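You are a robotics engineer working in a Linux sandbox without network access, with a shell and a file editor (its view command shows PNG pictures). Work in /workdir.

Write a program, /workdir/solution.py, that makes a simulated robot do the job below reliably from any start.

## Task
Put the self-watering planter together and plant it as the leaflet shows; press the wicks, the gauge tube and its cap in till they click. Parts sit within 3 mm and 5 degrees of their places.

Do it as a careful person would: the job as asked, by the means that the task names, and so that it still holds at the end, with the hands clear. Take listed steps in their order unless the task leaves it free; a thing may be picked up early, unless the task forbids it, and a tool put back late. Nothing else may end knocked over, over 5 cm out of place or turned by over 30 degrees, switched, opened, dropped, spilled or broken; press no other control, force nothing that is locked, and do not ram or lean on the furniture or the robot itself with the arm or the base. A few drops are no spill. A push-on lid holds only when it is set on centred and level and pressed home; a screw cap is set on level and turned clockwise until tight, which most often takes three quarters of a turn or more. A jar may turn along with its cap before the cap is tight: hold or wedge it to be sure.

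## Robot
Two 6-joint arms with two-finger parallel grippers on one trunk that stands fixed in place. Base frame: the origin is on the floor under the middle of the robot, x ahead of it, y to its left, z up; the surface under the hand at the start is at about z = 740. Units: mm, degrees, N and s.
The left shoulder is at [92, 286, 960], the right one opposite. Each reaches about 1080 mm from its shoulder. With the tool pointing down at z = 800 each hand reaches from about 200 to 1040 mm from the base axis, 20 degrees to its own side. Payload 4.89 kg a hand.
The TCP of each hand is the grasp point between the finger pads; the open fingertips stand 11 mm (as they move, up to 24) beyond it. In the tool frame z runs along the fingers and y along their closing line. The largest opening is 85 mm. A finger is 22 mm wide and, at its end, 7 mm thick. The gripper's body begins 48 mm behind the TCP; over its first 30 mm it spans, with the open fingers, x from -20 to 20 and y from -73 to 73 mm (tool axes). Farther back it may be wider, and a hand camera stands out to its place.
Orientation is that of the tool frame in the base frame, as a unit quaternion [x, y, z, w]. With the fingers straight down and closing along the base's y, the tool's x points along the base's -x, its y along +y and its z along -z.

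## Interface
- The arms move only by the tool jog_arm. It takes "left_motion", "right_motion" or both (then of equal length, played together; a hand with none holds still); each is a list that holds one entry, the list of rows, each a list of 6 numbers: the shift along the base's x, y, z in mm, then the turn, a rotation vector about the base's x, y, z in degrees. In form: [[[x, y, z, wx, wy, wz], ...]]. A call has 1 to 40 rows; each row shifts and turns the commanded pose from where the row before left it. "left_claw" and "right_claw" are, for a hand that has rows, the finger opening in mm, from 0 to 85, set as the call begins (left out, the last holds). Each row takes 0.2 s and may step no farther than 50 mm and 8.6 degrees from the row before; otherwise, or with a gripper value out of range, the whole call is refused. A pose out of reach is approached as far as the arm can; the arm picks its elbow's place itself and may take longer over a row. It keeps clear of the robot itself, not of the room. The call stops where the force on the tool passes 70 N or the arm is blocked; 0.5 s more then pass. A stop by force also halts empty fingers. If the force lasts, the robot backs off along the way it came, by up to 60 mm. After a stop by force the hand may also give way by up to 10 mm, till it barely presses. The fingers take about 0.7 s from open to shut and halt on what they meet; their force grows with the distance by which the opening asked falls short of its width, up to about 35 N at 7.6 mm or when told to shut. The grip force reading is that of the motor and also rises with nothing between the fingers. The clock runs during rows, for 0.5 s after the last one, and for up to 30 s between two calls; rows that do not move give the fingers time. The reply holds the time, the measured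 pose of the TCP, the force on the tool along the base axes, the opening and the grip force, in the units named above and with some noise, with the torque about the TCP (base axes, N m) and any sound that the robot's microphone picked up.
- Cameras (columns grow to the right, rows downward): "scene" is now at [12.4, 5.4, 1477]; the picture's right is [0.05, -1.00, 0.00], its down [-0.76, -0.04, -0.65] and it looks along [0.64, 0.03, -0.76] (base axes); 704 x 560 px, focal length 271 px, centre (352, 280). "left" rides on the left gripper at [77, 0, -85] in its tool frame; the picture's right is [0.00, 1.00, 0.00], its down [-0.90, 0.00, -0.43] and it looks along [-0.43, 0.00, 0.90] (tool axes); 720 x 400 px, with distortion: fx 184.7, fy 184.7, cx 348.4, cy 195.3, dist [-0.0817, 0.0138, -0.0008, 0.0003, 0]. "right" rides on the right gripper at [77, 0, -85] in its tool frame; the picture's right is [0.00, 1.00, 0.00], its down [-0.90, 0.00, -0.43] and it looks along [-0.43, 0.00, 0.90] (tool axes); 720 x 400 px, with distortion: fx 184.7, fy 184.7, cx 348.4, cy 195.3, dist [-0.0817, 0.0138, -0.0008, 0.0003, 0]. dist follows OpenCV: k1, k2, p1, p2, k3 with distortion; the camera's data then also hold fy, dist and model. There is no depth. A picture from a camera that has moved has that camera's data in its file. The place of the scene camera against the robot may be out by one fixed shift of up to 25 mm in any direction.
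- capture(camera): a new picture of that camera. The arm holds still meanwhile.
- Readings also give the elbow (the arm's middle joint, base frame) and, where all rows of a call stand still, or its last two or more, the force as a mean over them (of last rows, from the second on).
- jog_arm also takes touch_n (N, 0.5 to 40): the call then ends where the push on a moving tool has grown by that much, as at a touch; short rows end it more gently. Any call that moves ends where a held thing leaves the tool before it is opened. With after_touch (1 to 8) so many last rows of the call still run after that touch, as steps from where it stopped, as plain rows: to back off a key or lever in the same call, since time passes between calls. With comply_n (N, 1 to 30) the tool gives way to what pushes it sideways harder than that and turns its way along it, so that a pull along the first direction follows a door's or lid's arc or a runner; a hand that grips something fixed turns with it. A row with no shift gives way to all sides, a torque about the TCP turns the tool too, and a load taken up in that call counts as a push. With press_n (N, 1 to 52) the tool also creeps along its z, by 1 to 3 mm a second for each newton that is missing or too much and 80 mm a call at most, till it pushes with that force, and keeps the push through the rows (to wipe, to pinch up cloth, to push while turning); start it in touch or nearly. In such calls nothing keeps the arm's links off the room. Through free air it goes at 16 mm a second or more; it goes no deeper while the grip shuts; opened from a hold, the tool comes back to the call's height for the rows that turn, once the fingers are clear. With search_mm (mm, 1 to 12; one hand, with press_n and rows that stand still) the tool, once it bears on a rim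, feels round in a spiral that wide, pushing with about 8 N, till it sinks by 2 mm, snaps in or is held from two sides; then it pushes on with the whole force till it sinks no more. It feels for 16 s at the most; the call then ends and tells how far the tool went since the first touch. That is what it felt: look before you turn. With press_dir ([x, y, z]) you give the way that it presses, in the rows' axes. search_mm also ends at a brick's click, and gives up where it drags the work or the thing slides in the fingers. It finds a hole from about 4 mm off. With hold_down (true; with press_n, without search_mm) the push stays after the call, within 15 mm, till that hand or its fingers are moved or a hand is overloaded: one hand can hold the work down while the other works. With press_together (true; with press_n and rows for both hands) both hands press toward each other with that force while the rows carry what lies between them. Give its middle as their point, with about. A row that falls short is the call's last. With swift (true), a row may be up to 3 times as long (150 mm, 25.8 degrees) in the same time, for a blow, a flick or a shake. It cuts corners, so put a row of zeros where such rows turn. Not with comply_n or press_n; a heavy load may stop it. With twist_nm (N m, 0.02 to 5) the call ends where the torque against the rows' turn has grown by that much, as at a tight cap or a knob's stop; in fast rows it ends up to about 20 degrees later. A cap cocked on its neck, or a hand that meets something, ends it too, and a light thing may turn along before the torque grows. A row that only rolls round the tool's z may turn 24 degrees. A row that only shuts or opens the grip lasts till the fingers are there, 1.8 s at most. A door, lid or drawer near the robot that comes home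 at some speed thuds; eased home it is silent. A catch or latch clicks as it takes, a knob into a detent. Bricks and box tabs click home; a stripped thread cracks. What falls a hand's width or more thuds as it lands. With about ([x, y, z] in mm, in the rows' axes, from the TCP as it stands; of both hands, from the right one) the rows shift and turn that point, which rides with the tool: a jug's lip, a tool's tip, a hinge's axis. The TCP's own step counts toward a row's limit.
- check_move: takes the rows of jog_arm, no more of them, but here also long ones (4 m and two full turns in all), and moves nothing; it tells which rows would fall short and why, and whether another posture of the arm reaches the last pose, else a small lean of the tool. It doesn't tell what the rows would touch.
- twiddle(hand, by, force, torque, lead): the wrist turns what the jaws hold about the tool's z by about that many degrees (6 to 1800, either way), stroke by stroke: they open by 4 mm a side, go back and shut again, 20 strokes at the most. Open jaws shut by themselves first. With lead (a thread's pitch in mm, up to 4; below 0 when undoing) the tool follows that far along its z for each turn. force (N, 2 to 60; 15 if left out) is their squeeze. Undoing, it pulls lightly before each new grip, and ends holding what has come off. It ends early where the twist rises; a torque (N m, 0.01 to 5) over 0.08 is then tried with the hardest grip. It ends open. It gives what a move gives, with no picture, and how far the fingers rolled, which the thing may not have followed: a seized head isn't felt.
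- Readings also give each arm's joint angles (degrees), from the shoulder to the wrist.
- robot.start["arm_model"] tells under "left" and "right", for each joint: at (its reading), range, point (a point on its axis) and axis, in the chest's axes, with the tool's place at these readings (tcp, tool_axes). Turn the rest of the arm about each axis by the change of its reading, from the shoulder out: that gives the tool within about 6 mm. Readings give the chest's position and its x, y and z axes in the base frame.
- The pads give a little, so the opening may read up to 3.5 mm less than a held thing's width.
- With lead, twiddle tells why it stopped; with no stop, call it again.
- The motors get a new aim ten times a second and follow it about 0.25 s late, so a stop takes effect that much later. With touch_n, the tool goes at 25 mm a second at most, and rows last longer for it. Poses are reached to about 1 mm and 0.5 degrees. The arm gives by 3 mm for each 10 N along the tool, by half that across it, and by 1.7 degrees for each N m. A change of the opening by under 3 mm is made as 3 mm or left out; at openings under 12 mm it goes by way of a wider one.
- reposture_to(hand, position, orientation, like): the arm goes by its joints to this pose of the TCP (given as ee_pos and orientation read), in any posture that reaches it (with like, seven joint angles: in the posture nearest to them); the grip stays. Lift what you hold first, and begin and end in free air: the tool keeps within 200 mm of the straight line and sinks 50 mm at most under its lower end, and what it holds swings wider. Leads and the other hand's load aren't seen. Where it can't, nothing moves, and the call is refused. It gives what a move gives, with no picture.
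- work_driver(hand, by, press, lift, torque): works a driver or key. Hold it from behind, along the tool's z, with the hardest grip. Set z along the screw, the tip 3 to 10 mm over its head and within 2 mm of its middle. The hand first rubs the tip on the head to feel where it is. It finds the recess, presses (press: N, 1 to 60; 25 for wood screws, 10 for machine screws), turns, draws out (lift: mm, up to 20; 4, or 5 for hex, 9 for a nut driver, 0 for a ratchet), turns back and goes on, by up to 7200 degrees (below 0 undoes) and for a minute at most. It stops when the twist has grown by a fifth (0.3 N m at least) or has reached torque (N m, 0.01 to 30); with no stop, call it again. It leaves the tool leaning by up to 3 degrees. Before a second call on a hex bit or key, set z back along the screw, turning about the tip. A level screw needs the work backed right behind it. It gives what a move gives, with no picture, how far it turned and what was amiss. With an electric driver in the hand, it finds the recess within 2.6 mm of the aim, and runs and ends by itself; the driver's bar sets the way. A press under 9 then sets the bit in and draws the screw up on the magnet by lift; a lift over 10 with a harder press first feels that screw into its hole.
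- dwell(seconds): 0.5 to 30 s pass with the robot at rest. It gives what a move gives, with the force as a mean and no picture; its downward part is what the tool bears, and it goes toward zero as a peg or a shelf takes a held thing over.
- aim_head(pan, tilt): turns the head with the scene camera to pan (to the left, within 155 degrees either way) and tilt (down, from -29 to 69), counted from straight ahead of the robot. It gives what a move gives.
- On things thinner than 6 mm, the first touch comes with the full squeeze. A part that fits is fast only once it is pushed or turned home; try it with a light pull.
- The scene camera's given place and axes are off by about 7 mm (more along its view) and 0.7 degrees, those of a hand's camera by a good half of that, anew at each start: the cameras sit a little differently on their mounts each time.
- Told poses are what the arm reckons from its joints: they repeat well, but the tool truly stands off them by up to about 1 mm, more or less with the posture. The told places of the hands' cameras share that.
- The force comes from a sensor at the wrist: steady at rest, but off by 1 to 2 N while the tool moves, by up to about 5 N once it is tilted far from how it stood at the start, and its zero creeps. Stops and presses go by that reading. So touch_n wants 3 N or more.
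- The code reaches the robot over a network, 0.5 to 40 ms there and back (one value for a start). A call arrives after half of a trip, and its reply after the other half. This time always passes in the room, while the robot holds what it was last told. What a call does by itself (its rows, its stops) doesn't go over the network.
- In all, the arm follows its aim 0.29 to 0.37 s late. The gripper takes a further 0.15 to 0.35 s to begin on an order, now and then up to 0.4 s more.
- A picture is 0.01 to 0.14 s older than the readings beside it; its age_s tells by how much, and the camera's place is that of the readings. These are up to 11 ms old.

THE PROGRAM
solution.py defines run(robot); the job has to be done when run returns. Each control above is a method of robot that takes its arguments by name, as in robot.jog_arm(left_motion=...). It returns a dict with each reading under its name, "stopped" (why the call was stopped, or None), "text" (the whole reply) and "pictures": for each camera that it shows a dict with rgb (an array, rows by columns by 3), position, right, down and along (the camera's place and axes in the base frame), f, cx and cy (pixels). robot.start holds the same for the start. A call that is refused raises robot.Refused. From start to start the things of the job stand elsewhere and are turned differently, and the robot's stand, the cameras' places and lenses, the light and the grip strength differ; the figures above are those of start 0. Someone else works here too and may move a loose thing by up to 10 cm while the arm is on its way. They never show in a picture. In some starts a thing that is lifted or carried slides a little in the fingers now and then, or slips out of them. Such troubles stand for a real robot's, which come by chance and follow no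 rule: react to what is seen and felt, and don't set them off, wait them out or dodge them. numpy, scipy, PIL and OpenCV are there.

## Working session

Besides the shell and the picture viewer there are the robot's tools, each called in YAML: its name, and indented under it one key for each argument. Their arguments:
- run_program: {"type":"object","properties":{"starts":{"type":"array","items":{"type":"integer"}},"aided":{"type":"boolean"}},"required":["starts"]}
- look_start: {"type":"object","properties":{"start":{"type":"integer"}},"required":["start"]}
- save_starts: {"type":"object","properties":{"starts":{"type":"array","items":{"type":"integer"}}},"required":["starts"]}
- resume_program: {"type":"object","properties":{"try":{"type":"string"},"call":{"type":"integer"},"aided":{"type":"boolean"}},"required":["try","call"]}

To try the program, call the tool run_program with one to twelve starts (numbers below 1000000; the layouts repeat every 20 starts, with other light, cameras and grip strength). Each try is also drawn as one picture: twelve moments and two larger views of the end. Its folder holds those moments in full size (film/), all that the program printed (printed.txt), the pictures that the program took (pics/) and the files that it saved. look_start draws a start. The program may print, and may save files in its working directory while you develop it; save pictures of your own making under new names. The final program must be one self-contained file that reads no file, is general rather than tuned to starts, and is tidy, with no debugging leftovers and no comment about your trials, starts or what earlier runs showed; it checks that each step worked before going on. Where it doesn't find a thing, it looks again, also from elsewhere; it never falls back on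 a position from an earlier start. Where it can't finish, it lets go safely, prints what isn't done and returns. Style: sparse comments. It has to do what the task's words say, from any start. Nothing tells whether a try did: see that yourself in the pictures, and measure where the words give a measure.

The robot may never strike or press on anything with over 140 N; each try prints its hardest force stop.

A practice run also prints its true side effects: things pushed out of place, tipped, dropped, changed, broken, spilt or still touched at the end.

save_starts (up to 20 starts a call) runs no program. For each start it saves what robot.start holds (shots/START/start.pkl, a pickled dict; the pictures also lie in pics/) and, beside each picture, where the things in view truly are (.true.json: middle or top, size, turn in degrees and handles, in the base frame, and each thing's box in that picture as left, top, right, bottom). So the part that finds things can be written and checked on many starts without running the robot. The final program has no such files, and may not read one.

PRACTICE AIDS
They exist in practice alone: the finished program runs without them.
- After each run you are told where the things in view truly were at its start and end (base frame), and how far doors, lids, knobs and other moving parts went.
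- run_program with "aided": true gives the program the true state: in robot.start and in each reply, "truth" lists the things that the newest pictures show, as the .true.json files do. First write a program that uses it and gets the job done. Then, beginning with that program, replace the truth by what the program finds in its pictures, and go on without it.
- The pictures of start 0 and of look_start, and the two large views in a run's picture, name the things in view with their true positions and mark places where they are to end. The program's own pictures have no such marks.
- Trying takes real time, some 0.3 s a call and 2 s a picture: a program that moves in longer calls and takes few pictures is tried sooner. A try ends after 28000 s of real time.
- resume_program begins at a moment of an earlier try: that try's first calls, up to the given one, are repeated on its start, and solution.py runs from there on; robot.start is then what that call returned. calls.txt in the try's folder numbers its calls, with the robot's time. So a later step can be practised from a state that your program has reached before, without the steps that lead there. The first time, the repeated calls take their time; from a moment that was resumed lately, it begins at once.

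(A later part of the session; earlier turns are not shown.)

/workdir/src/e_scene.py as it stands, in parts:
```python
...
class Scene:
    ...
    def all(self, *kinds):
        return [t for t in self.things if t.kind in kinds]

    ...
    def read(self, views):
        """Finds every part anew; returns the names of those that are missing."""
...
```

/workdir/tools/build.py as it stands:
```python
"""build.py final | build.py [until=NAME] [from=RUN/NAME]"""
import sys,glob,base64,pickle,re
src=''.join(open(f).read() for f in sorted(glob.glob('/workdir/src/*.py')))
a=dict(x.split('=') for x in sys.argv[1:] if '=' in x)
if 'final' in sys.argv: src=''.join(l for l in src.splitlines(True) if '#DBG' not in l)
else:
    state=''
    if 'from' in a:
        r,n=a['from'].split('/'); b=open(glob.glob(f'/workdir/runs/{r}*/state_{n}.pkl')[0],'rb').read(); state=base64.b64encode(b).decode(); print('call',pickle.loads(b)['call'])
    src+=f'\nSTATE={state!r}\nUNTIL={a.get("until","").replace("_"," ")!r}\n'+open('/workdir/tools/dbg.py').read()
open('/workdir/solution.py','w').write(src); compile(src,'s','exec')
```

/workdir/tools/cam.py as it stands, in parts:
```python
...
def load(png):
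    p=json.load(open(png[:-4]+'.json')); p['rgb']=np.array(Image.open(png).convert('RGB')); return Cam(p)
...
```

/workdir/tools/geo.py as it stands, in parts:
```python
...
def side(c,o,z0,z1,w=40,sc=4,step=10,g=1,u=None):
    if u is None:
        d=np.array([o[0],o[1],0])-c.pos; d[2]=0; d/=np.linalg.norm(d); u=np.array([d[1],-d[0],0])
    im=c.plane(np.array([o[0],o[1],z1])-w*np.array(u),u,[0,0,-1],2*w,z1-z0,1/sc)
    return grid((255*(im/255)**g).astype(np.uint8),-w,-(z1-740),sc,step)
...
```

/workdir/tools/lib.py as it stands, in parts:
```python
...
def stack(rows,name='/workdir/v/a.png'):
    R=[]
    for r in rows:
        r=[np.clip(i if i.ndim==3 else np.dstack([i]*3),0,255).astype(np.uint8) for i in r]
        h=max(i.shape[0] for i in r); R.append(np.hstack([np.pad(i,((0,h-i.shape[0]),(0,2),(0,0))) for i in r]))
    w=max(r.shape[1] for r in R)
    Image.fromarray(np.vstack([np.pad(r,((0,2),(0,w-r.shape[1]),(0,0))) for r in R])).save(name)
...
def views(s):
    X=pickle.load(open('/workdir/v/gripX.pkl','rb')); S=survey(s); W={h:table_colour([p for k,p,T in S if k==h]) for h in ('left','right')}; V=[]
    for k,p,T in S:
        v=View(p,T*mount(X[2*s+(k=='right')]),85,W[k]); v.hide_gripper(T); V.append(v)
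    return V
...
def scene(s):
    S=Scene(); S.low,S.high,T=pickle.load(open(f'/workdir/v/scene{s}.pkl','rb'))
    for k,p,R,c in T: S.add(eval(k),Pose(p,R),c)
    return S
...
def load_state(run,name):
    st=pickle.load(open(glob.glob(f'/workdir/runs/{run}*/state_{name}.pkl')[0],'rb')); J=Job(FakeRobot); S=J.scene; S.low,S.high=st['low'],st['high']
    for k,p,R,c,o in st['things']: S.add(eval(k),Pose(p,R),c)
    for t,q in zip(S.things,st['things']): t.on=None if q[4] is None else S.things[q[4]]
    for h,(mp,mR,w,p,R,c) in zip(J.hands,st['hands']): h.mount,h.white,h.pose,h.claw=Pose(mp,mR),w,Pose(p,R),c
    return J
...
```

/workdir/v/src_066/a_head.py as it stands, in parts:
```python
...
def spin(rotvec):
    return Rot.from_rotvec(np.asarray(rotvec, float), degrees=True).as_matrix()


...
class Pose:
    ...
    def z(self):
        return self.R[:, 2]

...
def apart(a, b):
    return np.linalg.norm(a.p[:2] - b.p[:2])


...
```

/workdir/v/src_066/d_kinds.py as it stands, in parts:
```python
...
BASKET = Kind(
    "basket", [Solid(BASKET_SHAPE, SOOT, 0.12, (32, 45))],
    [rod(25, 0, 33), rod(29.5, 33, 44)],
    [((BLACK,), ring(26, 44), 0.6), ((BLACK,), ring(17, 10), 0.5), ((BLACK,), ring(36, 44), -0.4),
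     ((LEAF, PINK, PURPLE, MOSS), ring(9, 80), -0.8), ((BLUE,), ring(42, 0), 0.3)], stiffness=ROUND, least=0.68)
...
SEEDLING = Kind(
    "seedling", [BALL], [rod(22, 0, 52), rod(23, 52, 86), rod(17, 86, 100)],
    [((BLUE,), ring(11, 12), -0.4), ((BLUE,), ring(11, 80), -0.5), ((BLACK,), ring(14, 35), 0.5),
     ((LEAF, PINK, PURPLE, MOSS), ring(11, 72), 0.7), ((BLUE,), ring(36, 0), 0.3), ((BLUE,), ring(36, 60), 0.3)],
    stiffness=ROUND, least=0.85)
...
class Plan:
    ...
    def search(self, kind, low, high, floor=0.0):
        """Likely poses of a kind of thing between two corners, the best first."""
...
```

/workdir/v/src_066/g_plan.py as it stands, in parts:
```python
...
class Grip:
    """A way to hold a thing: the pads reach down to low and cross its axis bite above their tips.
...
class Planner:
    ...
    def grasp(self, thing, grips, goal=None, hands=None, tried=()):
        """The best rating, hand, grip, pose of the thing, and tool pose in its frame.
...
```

View /workdir/v/a.png

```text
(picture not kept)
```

```bash
cd /workdir && export OMP_NUM_THREADS=1 && python tools/acc2.py 054 055 059 062 063 064 065 > /tmp/acc.txt; tail -4 /tmp/acc.txt; python - <<'E'
import re,numpy as np
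rows=[]
for l in open('/tmp/acc.txt'):
    m=re.findall(r'\| (\w\w) ([-+\d.]+),([-+\d.]+) b ([-+\d.]+),([-+\d.]+)',l)
    d=re.search(r'deck \[\s*([-\d.]+)\s+([-\d.]+)',l)
    if len(m)==4:
        a=np.array([x[1:] for x in m],float); dk=np.array(d.groups(),float)
        rows.append([np.hypot(*a[:,:2].T).max(),np.hypot(*(a[:,:2]-dk).T).max(),np.hypot(*(a[:,:2]-a[:,2:]).T).max(),np.hypot(*a[:,2:].T).max()])
r=np.array(rows); print(len(r)); 
for n,c in zip(('vs trough','vs deck','vs basket','basket vs trough'),r.T): print(n,np.sort(c)[::-1][:10].round(1))
E
```

```text
green 43 mean [ 0.   0.1 -0.2  0.2] sd [0.8 0.8 0.6 0.8] max 2.4
pink 42 mean [0.5 0.2 0.3 0.2] sd [1.4 1.2 0.9 0.8] max 3.3
purple 42 mean [0.2 0.1 0.1 0.2] sd [0.9 0.9 0.7 0.7] max 2.6
white 42 mean [0.4 0.2 0.3 0.1] sd [1.2 1.2 0.8 0.8] max 3.5
42
vs trough [3.5 3.3 3.3 3.  2.9 2.9 2.9 2.8 2.6 2.6]
vs deck [3.3 3.1 3.1 3.  2.8 2.8 2.7 2.7 2.6 2.5]
vs basket [2.6 2.4 2.3 2.3 2.2 2.1 2.1 2.1 2.1 2. ]
basket vs trough [2.4 2.4 2.3 2.2 2.2 1.9 1.9 1.9 1.8 1.8]
```

```bash
cd /workdir && export OMP_NUM_THREADS=1 && cat > tools/acc3.py <<'E'
"""acc3.py RUNPREFIX..: seedling errors in the hand's horizontal frame (along approach, along closing)"""
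import sys,glob,pickle,numpy as np
np.set_printoptions(suppress=True,precision=2,linewidth=150)
OFF={'green':(0,0),'pink':(1,-1),'purple':(0,1.4),'white':(.7,-.7)}
def R(a): a=np.radians(a); return np.array([[np.cos(a),-np.sin(a)],[np.sin(a),np.cos(a)]])
def tr(v):
    T=v.get('truth') or []
    return T['things'] if isinstance(T,dict) else T
rows=[]
for pre in sys.argv[1:]:
  for d in sorted(glob.glob(f'/workdir/runs/{pre}*')):
    try: V=pickle.load(open(d+'/views.pkl','rb'))
    except Exception: continue
    for c in OFF:
        I=[i for i,v in enumerate(V) if v['hold'] and v['hold'][0]==c+' seedling']
        if not I or I[-1]+2>=len(V): continue
        v=V[I[-1]]; p,Rt=v['pose']; z=Rt[:,2]; tilt=np.degrees(np.arccos(-z[2]))
        y=Rt[:2,1]/np.linalg.norm(Rt[:2,1]); a=np.array([y[1],-y[0]]); way=1
        if tilt>5 and a@z[:2]<0: a=-a; way=-1
        F=np.array([a,[-a[1],a[0]]])
        mine=lambda v:[q for q in tr(v) if q['name'].startswith(c) and 'seedling' in q['name']]
        held=mine(v); hp=p+Rt@v['hold'][1]; hR=Rt@v['hold'][2]
        h=np.array(held[0]['centre'])-(hp+hR@[0,0,51]) if held else np.full(3,np.nan)
        if held: h[:2]-=R(held[0]['yaw'])@OFF[c]
        later=[(w,mine(w)[0]) for w in V[I[-1]+1:] if mine(w)]
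        if not later or abs(later[-1][1]['centre'][2]-838)>4: continue
        w,q=later[-1]; goal=[t for t in V[I[-1]+1]['things'] if t[0]=='SEEDLING' and t[3]==c][0][1]
        e=np.array(q['centre'][:2])-R(q['yaw'])@OFF[c]-goal[:2]
        B=[b for u in V[I[-1]+1:] for b in tr(u) if 'basket' in b['name'] and np.linalg.norm(np.array(b['centre'][:2])-goal[:2])<8]
        b=np.array(B[-1]['centre'][:2])-goal[:2] if B else np.full(2,np.nan)
        rows.append((c,round(tilt),way,np.r_[F@e,F@h[:2],h[2],F@b,q['tilt'],held[0]['tilt'] if held else np.nan,R(-q['yaw'])@e],d[-12:]))
pickle.dump(rows,open('/tmp/acc3.pkl','wb'))
print('cols: end(a,c) held(a,c,z) basket(a,c) tilt heldtilt own(x,y)')
for key in sorted({(r[0] in('pink','white'),r[1]//10) for r in rows}):
    a=np.array([r[3] for r in rows if (r[0] in('pink','white'),r[1]//10)==key]); print('cyclamen' if key[0] else 'shamrock','tilt',key[1]*10,len(a),'\n  mean',np.nanmean(a,0),'\n  sd  ',np.nanstd(a,0))
for c in OFF: print(c,np.mean([r[3][-2:] for r in rows if r[0]==c],0),end=' ')
E
python tools/acc3.py 054 055 059 062 063 064 065 2>&1 | grep -v Warn
```

```text
cols: end(a,c) held(a,c,z) basket(a,c) tilt heldtilt own(x,y)
shamrock tilt 0 71 
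  mean [ 0.    0.02 -0.27 -0.08 -1.2   0.32 -0.17  0.    0.21  0.06 -0.13] 
  sd   [0.59 0.79 0.44 0.56 0.96 0.61 0.7  0.   0.5  0.68 0.69]
shamrock tilt 10 10 
  mean [-0.16 -0.38 -0.38  0.   -1.15 -0.02 -0.33  0.    0.   -0.17 -0.28] 
  sd   [1.05 0.7  0.6  0.5  0.37 0.98 0.42 0.   0.   0.8  1.  ]
shamrock tilt 20 4 
  mean [-1.07 -0.31 -1.42  0.12 -1.06 -0.38 -0.01  0.    0.    0.43  0.22] 
  sd   [0.74 0.98 0.18 0.36 0.37 0.36 1.2  0.   0.   0.81 1.36]
cyclamen tilt 30 11 
  mean [-0.48  0.29 -0.87  0.32  0.38  0.08  0.19  0.    0.45 -0.88  0.05] 
  sd   [1.02 1.16 0.58 0.77 2.17 0.84 0.79 0.   0.89 0.75 1.17]
cyclamen tilt 40 73 
  mean [ 0.3  -0.11 -0.79 -0.07  0.87  0.33 -0.16  0.    0.12  0.02  0.1 ] 
  sd   [1.35 1.23 0.63 0.73 0.65 0.97 0.89 0.   0.37 1.35 1.27]
green [-0.02 -0.04] pink [-0.14  0.  ] purple [ 0.12 -0.23] white [-0.06  0.18] 
```

```bash
cd /workdir && export OMP_NUM_THREADS=1
cat > /tmp/t9.py <<'E'
exec(open('tools/lib.py').read())
G=[Grip(59,36,3,9)]
for d in sorted(glob.glob('runs/063*')+glob.glob('runs/059*')):
    s=d[-3:]
    for c,step in (('pink','purple_seedling'),('white','green_label')):
        try: J=load_state(d.split('/')[-1],step)
        except Exception: continue
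        plant=[t for t in J.scene.all(SEEDLING) if t.colour==c][0]; b=min(J.scene.all(BASKET),key=lambda t:apart(t.pose,plant.pose))
        tried=[]; first=None; t0=time.time()
        for _ in range(2):
            score,hand,grip,pose,tool=J.planner.grasp(b,G,tried=tried); T=pose*tool; line=T.R[:,1]
            room=min(J.planner.room(hand,T,g,[b]) for g in (59,68))
            s+=f' | {c[0]} {score:5.1f} r{room:4.1f} t{180-T.tilt:2.0f} {hand.side[0]}'+('' if first is None else f' a{np.degrees(np.arccos(abs(line@first))):2.0f}')
            first=line; tried=[spin([0,0,a])@line for a in (-40,0,40)]*3
    print(s,f'{time.time()-t0:.1f}s')
E
python /tmp/t9.py
```

```text
141 | p   4.6 r 2.0 t22 r | p   1.6 r 2.0 t22 r a90 | w   1.5 r 2.0 t22 l | w  -7.4 r 1.8 t42 r a75 4.8s
142 | p   4.6 r 2.0 t22 l | p   2.5 r 2.0 t22 r a90 | w   1.1 r 2.0 t22 l | w -14.9 r-0.1 t12 l a75 4.8s
143 | p   4.3 r 2.0 t22 l | p   1.4 r 2.0 t22 l a90 | w   1.9 r 2.0 t22 r | w  -6.8 r 2.0 t42 l a75 5.1s
144 | p   4.1 r 2.0 t22 r | p   0.5 r 2.0 t22 l a90 | w   1.4 r 2.0 t22 l | w -16.6 r 2.0 t22 l a 0 4.6s
145 | p   4.6 r 2.0 t22 l | p   1.0 r 2.0 t22 r a90 | w   1.2 r 2.0 t22 r | w -16.8 r 2.0 t22 r a 0 4.7s
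148 | p   4.6 r 2.0 t22 l | p  -0.2 r 2.0 t22 r a90 | w   1.0 r 2.0 t22 r | w  -6.8 r 2.2 t42 r a75 4.3s
151 | p   4.6 r 2.0 t22 l | p   0.5 r 2.0 t22 r a90 | w   1.1 r 2.0 t22 r | w -16.9 r 2.0 t22 r a 0 4.7s
152 | p   4.6 r 2.0 t22 l | p   1.5 r 2.0 t22 l a90 | w   1.1 r 2.0 t22 l | w  -7.7 r 2.4 t42 l a75 4.8s
155 | p   4.1 r 2.0 t22 l | p  -0.4 r 2.0 t22 l a90 | w   1.1 r 2.0 t22 r | w  -6.4 r 1.9 t42 r a75 4.5s
156 | p   4.6 r 2.0 t22 l | p   0.4 r 2.0 t22 r a90 | w   1.1 r 2.0 t22 r | w -16.9 r 2.0 t22 r a 0 4.5s
158 | p   4.8 r 2.0 t22 r | p   0.4 r 2.0 t22 l a90 | w   2.4 r 2.0 t22 r | w  -9.2 r 1.6 t42 r a75 4.7s
159 | p   4.6 r 2.0 t22 r | p   2.4 r 2.0 t22 l a90 | w   2.7 r 2.0 t22 r | w -15.3 r 2.0 t22 r anan 4.3s
162 | p   4.6 r 2.0 t22 l | p   2.4 r 2.0 t22 r a90 | w   0.8 r 2.0 t22 l | w -14.9 r-0.1 t12 l a75 5.0s
163 | p   4.3 r 2.0 t22 l | p   1.4 r 2.0 t22 l a90 | w   1.8 r 2.0 t22 r | w  -7.8 r 1.8 t42 l a75 4.8s
164 | p   4.1 r 2.0 t22 r | p   0.5 r 2.0 t22 l a90 | w   1.4 r 2.0 t22 l | w -16.6 r 2.0 t22 l a 0 4.3s
167 | p   4.6 r 2.0 t22 l | p   1.5 r 2.0 t22 r a90 | w   1.4 r 2.0 t22 r | w -16.6 r 2.0 t22 r a 0 4.6s
169 | p   4.6 r 2.0 t22 l | p   0.5 r 2.0 t22 r a90 | w   1.1 r 2.0 t22 r | w -16.9 r 2.0 t22 r a 0 5.0s
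170 | p   4.1 r 2.0 t22 l | p   2.4 r 2.0 t22 r a90 | w   2.1 r 2.0 t22 l | w -15.9 r 2.0 t22 l a 0 5.3s
171 | p   4.6 r 2.0 t22 l | p   0.5 r 2.0 t22 r a90 | w   1.1 r 2.0 t22 r | w -16.9 r 2.0 t22 r a 0 4.9s
173 | p   4.6 r 2.0 t22 l | p   0.5 r 2.0 t22 r a90 | w   1.1 r 2.0 t22 r | w -16.9 r 2.0 t22 r a 0 4.8s
174 | p   4.5 r 2.0 t22 l | p   1.5 r 2.0 t22 r a90 | w   1.0 r 2.0 t22 l | w  -6.7 r 1.8 t42 l a75 4.5s
175 | p   4.2 r 2.0 t22 l | p  -0.3 r 2.0 t22 l a90 | w   1.1 r 2.0 t22 r | w  -7.2 r 1.6 t42 r a75 4.3s
177 | p   4.6 r 2.0 t22 l | p   1.5 r 2.0 t22 r a90 | w   1.4 r 2.0 t22 r | w -16.6 r 2.0 t22 r anan 4.6s
179 | p   4.6 r 2.0 t22 r | p   2.5 r 2.0 t22 l a90 | w   3.1 r 2.0 t22 r | w -14.9 r 2.0 t22 r a 0 4.0s/tmp/t9.py:13: RuntimeWarning: invalid value encountered in arccos
  s+=f' | {c[0]} {score:5.1f} r{room:4.1f} t{180-T.tilt:2.0f} {hand.side[0]}'+('' if first is None else f' a{np.degrees(np.arccos(abs(line@first))):2.0f}')
```

```bash
cd /workdir && export OMP_NUM_THREADS=1 && cmp <(cat src/*.py | grep -v '#DBG') solution.py && cmp solution.py runs/066_start200/solution.py && echo same-as-066; ls runs/066_start200; cat > tools/measure.py <<'E'
"""Offsets at the end, from the printed truth: trough; 4 seedlings (x y yaw); 4 labels (x y yaw); 4 baskets (x y)."""
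import numpy as np,sys
OFF=[(0,0),(1,-1),(0,1.4),(.7,-.7)]; X=[-138,-64,10,84]
def R(a): a=np.radians(a); return np.array([[np.cos(a),-np.sin(a)],[np.sin(a),np.cos(a)]])
for line in sys.stdin:
    s,T,S,L,B=[np.array(p.split(),float) for p in line.split('|')]; S=S.reshape(4,3); L=L.reshape(4,3); B=B.reshape(4,2)
    nom=lambda yaw,y:np.array([R(yaw)@[x,y] for x in X])+T[:2]
    yaw=min(T[2]+np.arange(-.5,.51,.05),key=lambda a:np.var(L[:,:2]-nom(a,-40),0).sum())
    axis=np.array([p[:2]-R(p[2])@o for p,o in zip(S,OFF)]); N=nom(yaw,12)
    B=np.array([B[np.argmin(np.linalg.norm(B-n,axis=1))] for n in N]); d=lambda a,b:np.linalg.norm(a-b,axis=1).round(1)
    print(int(s[0]),'plants',d(axis,N),'in basket',d(axis,B).max(),'baskets',d(B,N).max(),'labels',d(L[:,:2],nom(yaw,-40)).max(),'deg',abs((L[:,2]-yaw+180)%360-180).max().round(1))
E
python tools/measure.py <<'E'
200|645 70 -90|658 208 -13 655 135 -140 656 60 115 655 -12 179|606 207 -90 606 134 -90 606 59 -90 605 -14 -90|658 208 657 -13 658 59 657 134
201|579 26 138|674 -76 101 620 -27 -53 561 21 163 507 70 -32|708 -36 138 653 12 139 597 62 139 542 111 138|507 72 673 -75 563 23 619 -26
202|607 91 94|605 -47 152 600 29 106 591 102 91 589 176 164|657 -43 94 651 31 94 645 105 94 640 178 94|605 -47 589 174 593 101 599 28
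203|470 -12 -133|572 81 123 523 25 22 472 -29 -167 423 -80 -6|534 116 -133 484 62 -133 435 8 -133 383 -46 -133|573 81 523 26 472 -28 421 -80
204|464 146 179|602 133 86 527 136 -144 455 134 -82 381 136 153|602 185 179 529 186 179 454 186 179 380 186 179|602 134 454 134 380 134 529 135
205|658 -10 -89|667 128 -105 668 57 111 671 -20 11 671 -95 -147|614 128 -90 617 53 -88 619 -20 -88 621 -95 -88|669 55 671 -20 667 128 673 -94
207|651 45 -87|656 184 118 660 110 -94 663 32 -147 666 -36 -158|604 182 -87 608 107 -87 612 34 -87 615 -41 -87|663 35 659 111 655 185 667 -38
208|702 21 -92|718 158 -172 716 83 -62 715 12 -35 710 -65 -12|667 161 -93 665 87 -92 662 12 -92 659 -60 -92|720 158 717 85 711 -64 714 11
209|595 20 -90|607 158 102 605 84 -50 607 9 111 608 -63 156|555 159 -90 555 85 -91 555 11 -90 555 -64 -90|608 -63 607 11 608 158 606 86
E
cat > /tmp/t10.py <<'E'
exec(open('tools/lib.py').read())
T={200:(645,70),201:(579,26),202:(607,91),203:(470,-12),204:(464,146),205:(658,-10),207:(651,45),208:(702,21),209:(595,20)}; C=[]
for s,c in T.items():
    F=sorted(glob.glob(f'runs/066_start{s}/pics/*.png'),key=lambda f:int(os.path.basename(f).split('_')[0]))
    if not F: print('no pictures',s); continue
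    im=np.array(Image.open(F[-1]).convert('RGB'))[:330,130:590]; im=np.ascontiguousarray(cv2.resize(im,None,fx=.9,fy=.9,interpolation=cv2.INTER_AREA))
    cv2.putText(im,str(s),(4,18),0,.6,(255,255,0),2); C.append(im)
stack([C[i:i+3] for i in range(0,len(C),3)])
E
python /tmp/t10.py
```

```text
same-as-066
calls.txt
film
film.png
pics
printed.txt
solution.py
200 plants [0.4 1.3 0.7 1.6] in basket 1.8 baskets 1.4 labels 1.6 deg 0.2
201 plants [1.5 1.3 2.5 2.3] in basket 1.7 baskets 1.4 labels 1.5 deg 0.6
202 plants [0.8 1.6 2.7 1.6] in basket 1.2 baskets 2.0 labels 1.5 deg 0.4
203 plants [0.7 1.3 0.3 2.6] in basket 1.6 baskets 1.8 labels 1.1 deg 0.1
204 plants [0.2 2.4 0.4 1.4] in basket 1.7 baskets 1.9 labels 0.9 deg 0.5
205 plants [0.7 1.7 2.  1.6] in basket 1.7 baskets 1.0 labels 1.3 deg 1.5
207 plants [0.6 1.9 2.7 1.9] in basket 2.1 baskets 1.9 labels 1.2 deg 0.2
208 plants [1.1 0.2 0.6 1.7] in basket 2.0 baskets 1.1 labels 1.5 deg 0.9
209 plants [0.  2.3 1.4 1.4] in basket 2.0 baskets 2.2 labels 1.0 deg 1.0
```

View /workdir/v/a.png

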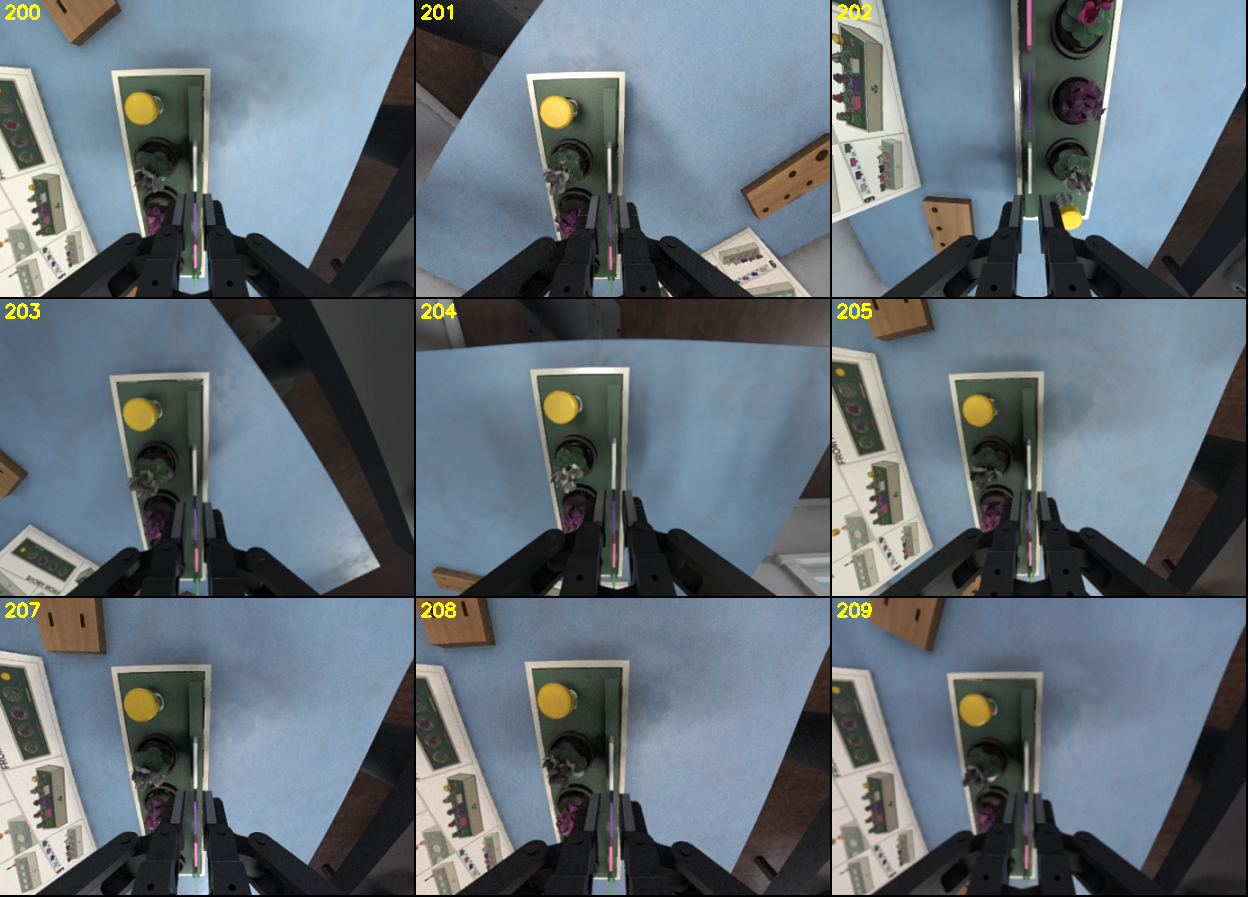

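```bash
cd /workdir && ls -la solution.py && wc -l solution.py && python -m py_compile solution.py && echo compiled && python tools/lint.py; ls -d */ ; ls runs 2>/dev/null | tail -5; find . -name 'solution.py' -newer tools/build.py -not -path './solution.py' 2>/dev/null | tail -5; md5sum solution.py; grep -nE "open\(|pickle|np\.load|imwrite|truth|\.save\(" solution.py | head
```

```text
-rw-r--r-- 1 agent agent 85180 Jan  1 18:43 solution.py
1727 solution.py
compiled
undefined []
unused ['run'] []
long [] lines 1727
outline ['view', 'pose']
search ['score']
__pycache__/
pics/
runs/
shots/
src/
start0/
tools/
v/
066_start205
066_start206
066_start207
066_start208
066_start209
./runs/055_start134/solution.py
./runs/033_start10/solution.py
./runs/026_start11/solution.py
./runs/042_start17/solution.py
./runs/055_start120/solution.py
f44313f13ac807258bb2bd27af8f3081  solution.py
```

```bash
cd /workdir && md5sum solution.py runs/066_start20*/solution.py && for d in runs/066_start20*; do echo "== $d"; tail -n 6 $d/printed.txt; done
```

```text
f44313f13ac807258bb2bd27af8f3081  solution.py
f44313f13ac807258bb2bd27af8f3081  runs/066_start200/solution.py
f44313f13ac807258bb2bd27af8f3081  runs/066_start201/solution.py
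f44313f13ac807258bb2bd27af8f3081  runs/066_start202/solution.py
f44313f13ac807258bb2bd27af8f3081  runs/066_start203/solution.py
f44313f13ac807258bb2bd27af8f3081  runs/066_start204/solution.py
f44313f13ac807258bb2bd27af8f3081  runs/066_start205/solution.py
f44313f13ac807258bb2bd27af8f3081  runs/066_start206/solution.py
f44313f13ac807258bb2bd27af8f3081  runs/066_start207/solution.py
f44313f13ac807258bb2bd27af8f3081  runs/066_start208/solution.py
f44313f13ac807258bb2bd27af8f3081  runs/066_start209/solution.py
== runs/066_start200
== runs/066_start201
== runs/066_start202
== runs/066_start203
Trouble: the deck slipped out of the fingers.
== runs/066_start204
== runs/066_start205
Trouble: no way to take the wick.
== runs/066_start206
Trouble: no way to take the white label.
Trouble: no way to take the white label.
Trouble: no way to take the white label.
Trouble: no way to take the white label.
Trouble: no way to take the white label.
Not done: white label
== runs/066_start207
Trouble: the deck slipped out of the fingers.
== runs/066_start208
== runs/066_start209
Trouble: the basket slipped out of the fingers.
```

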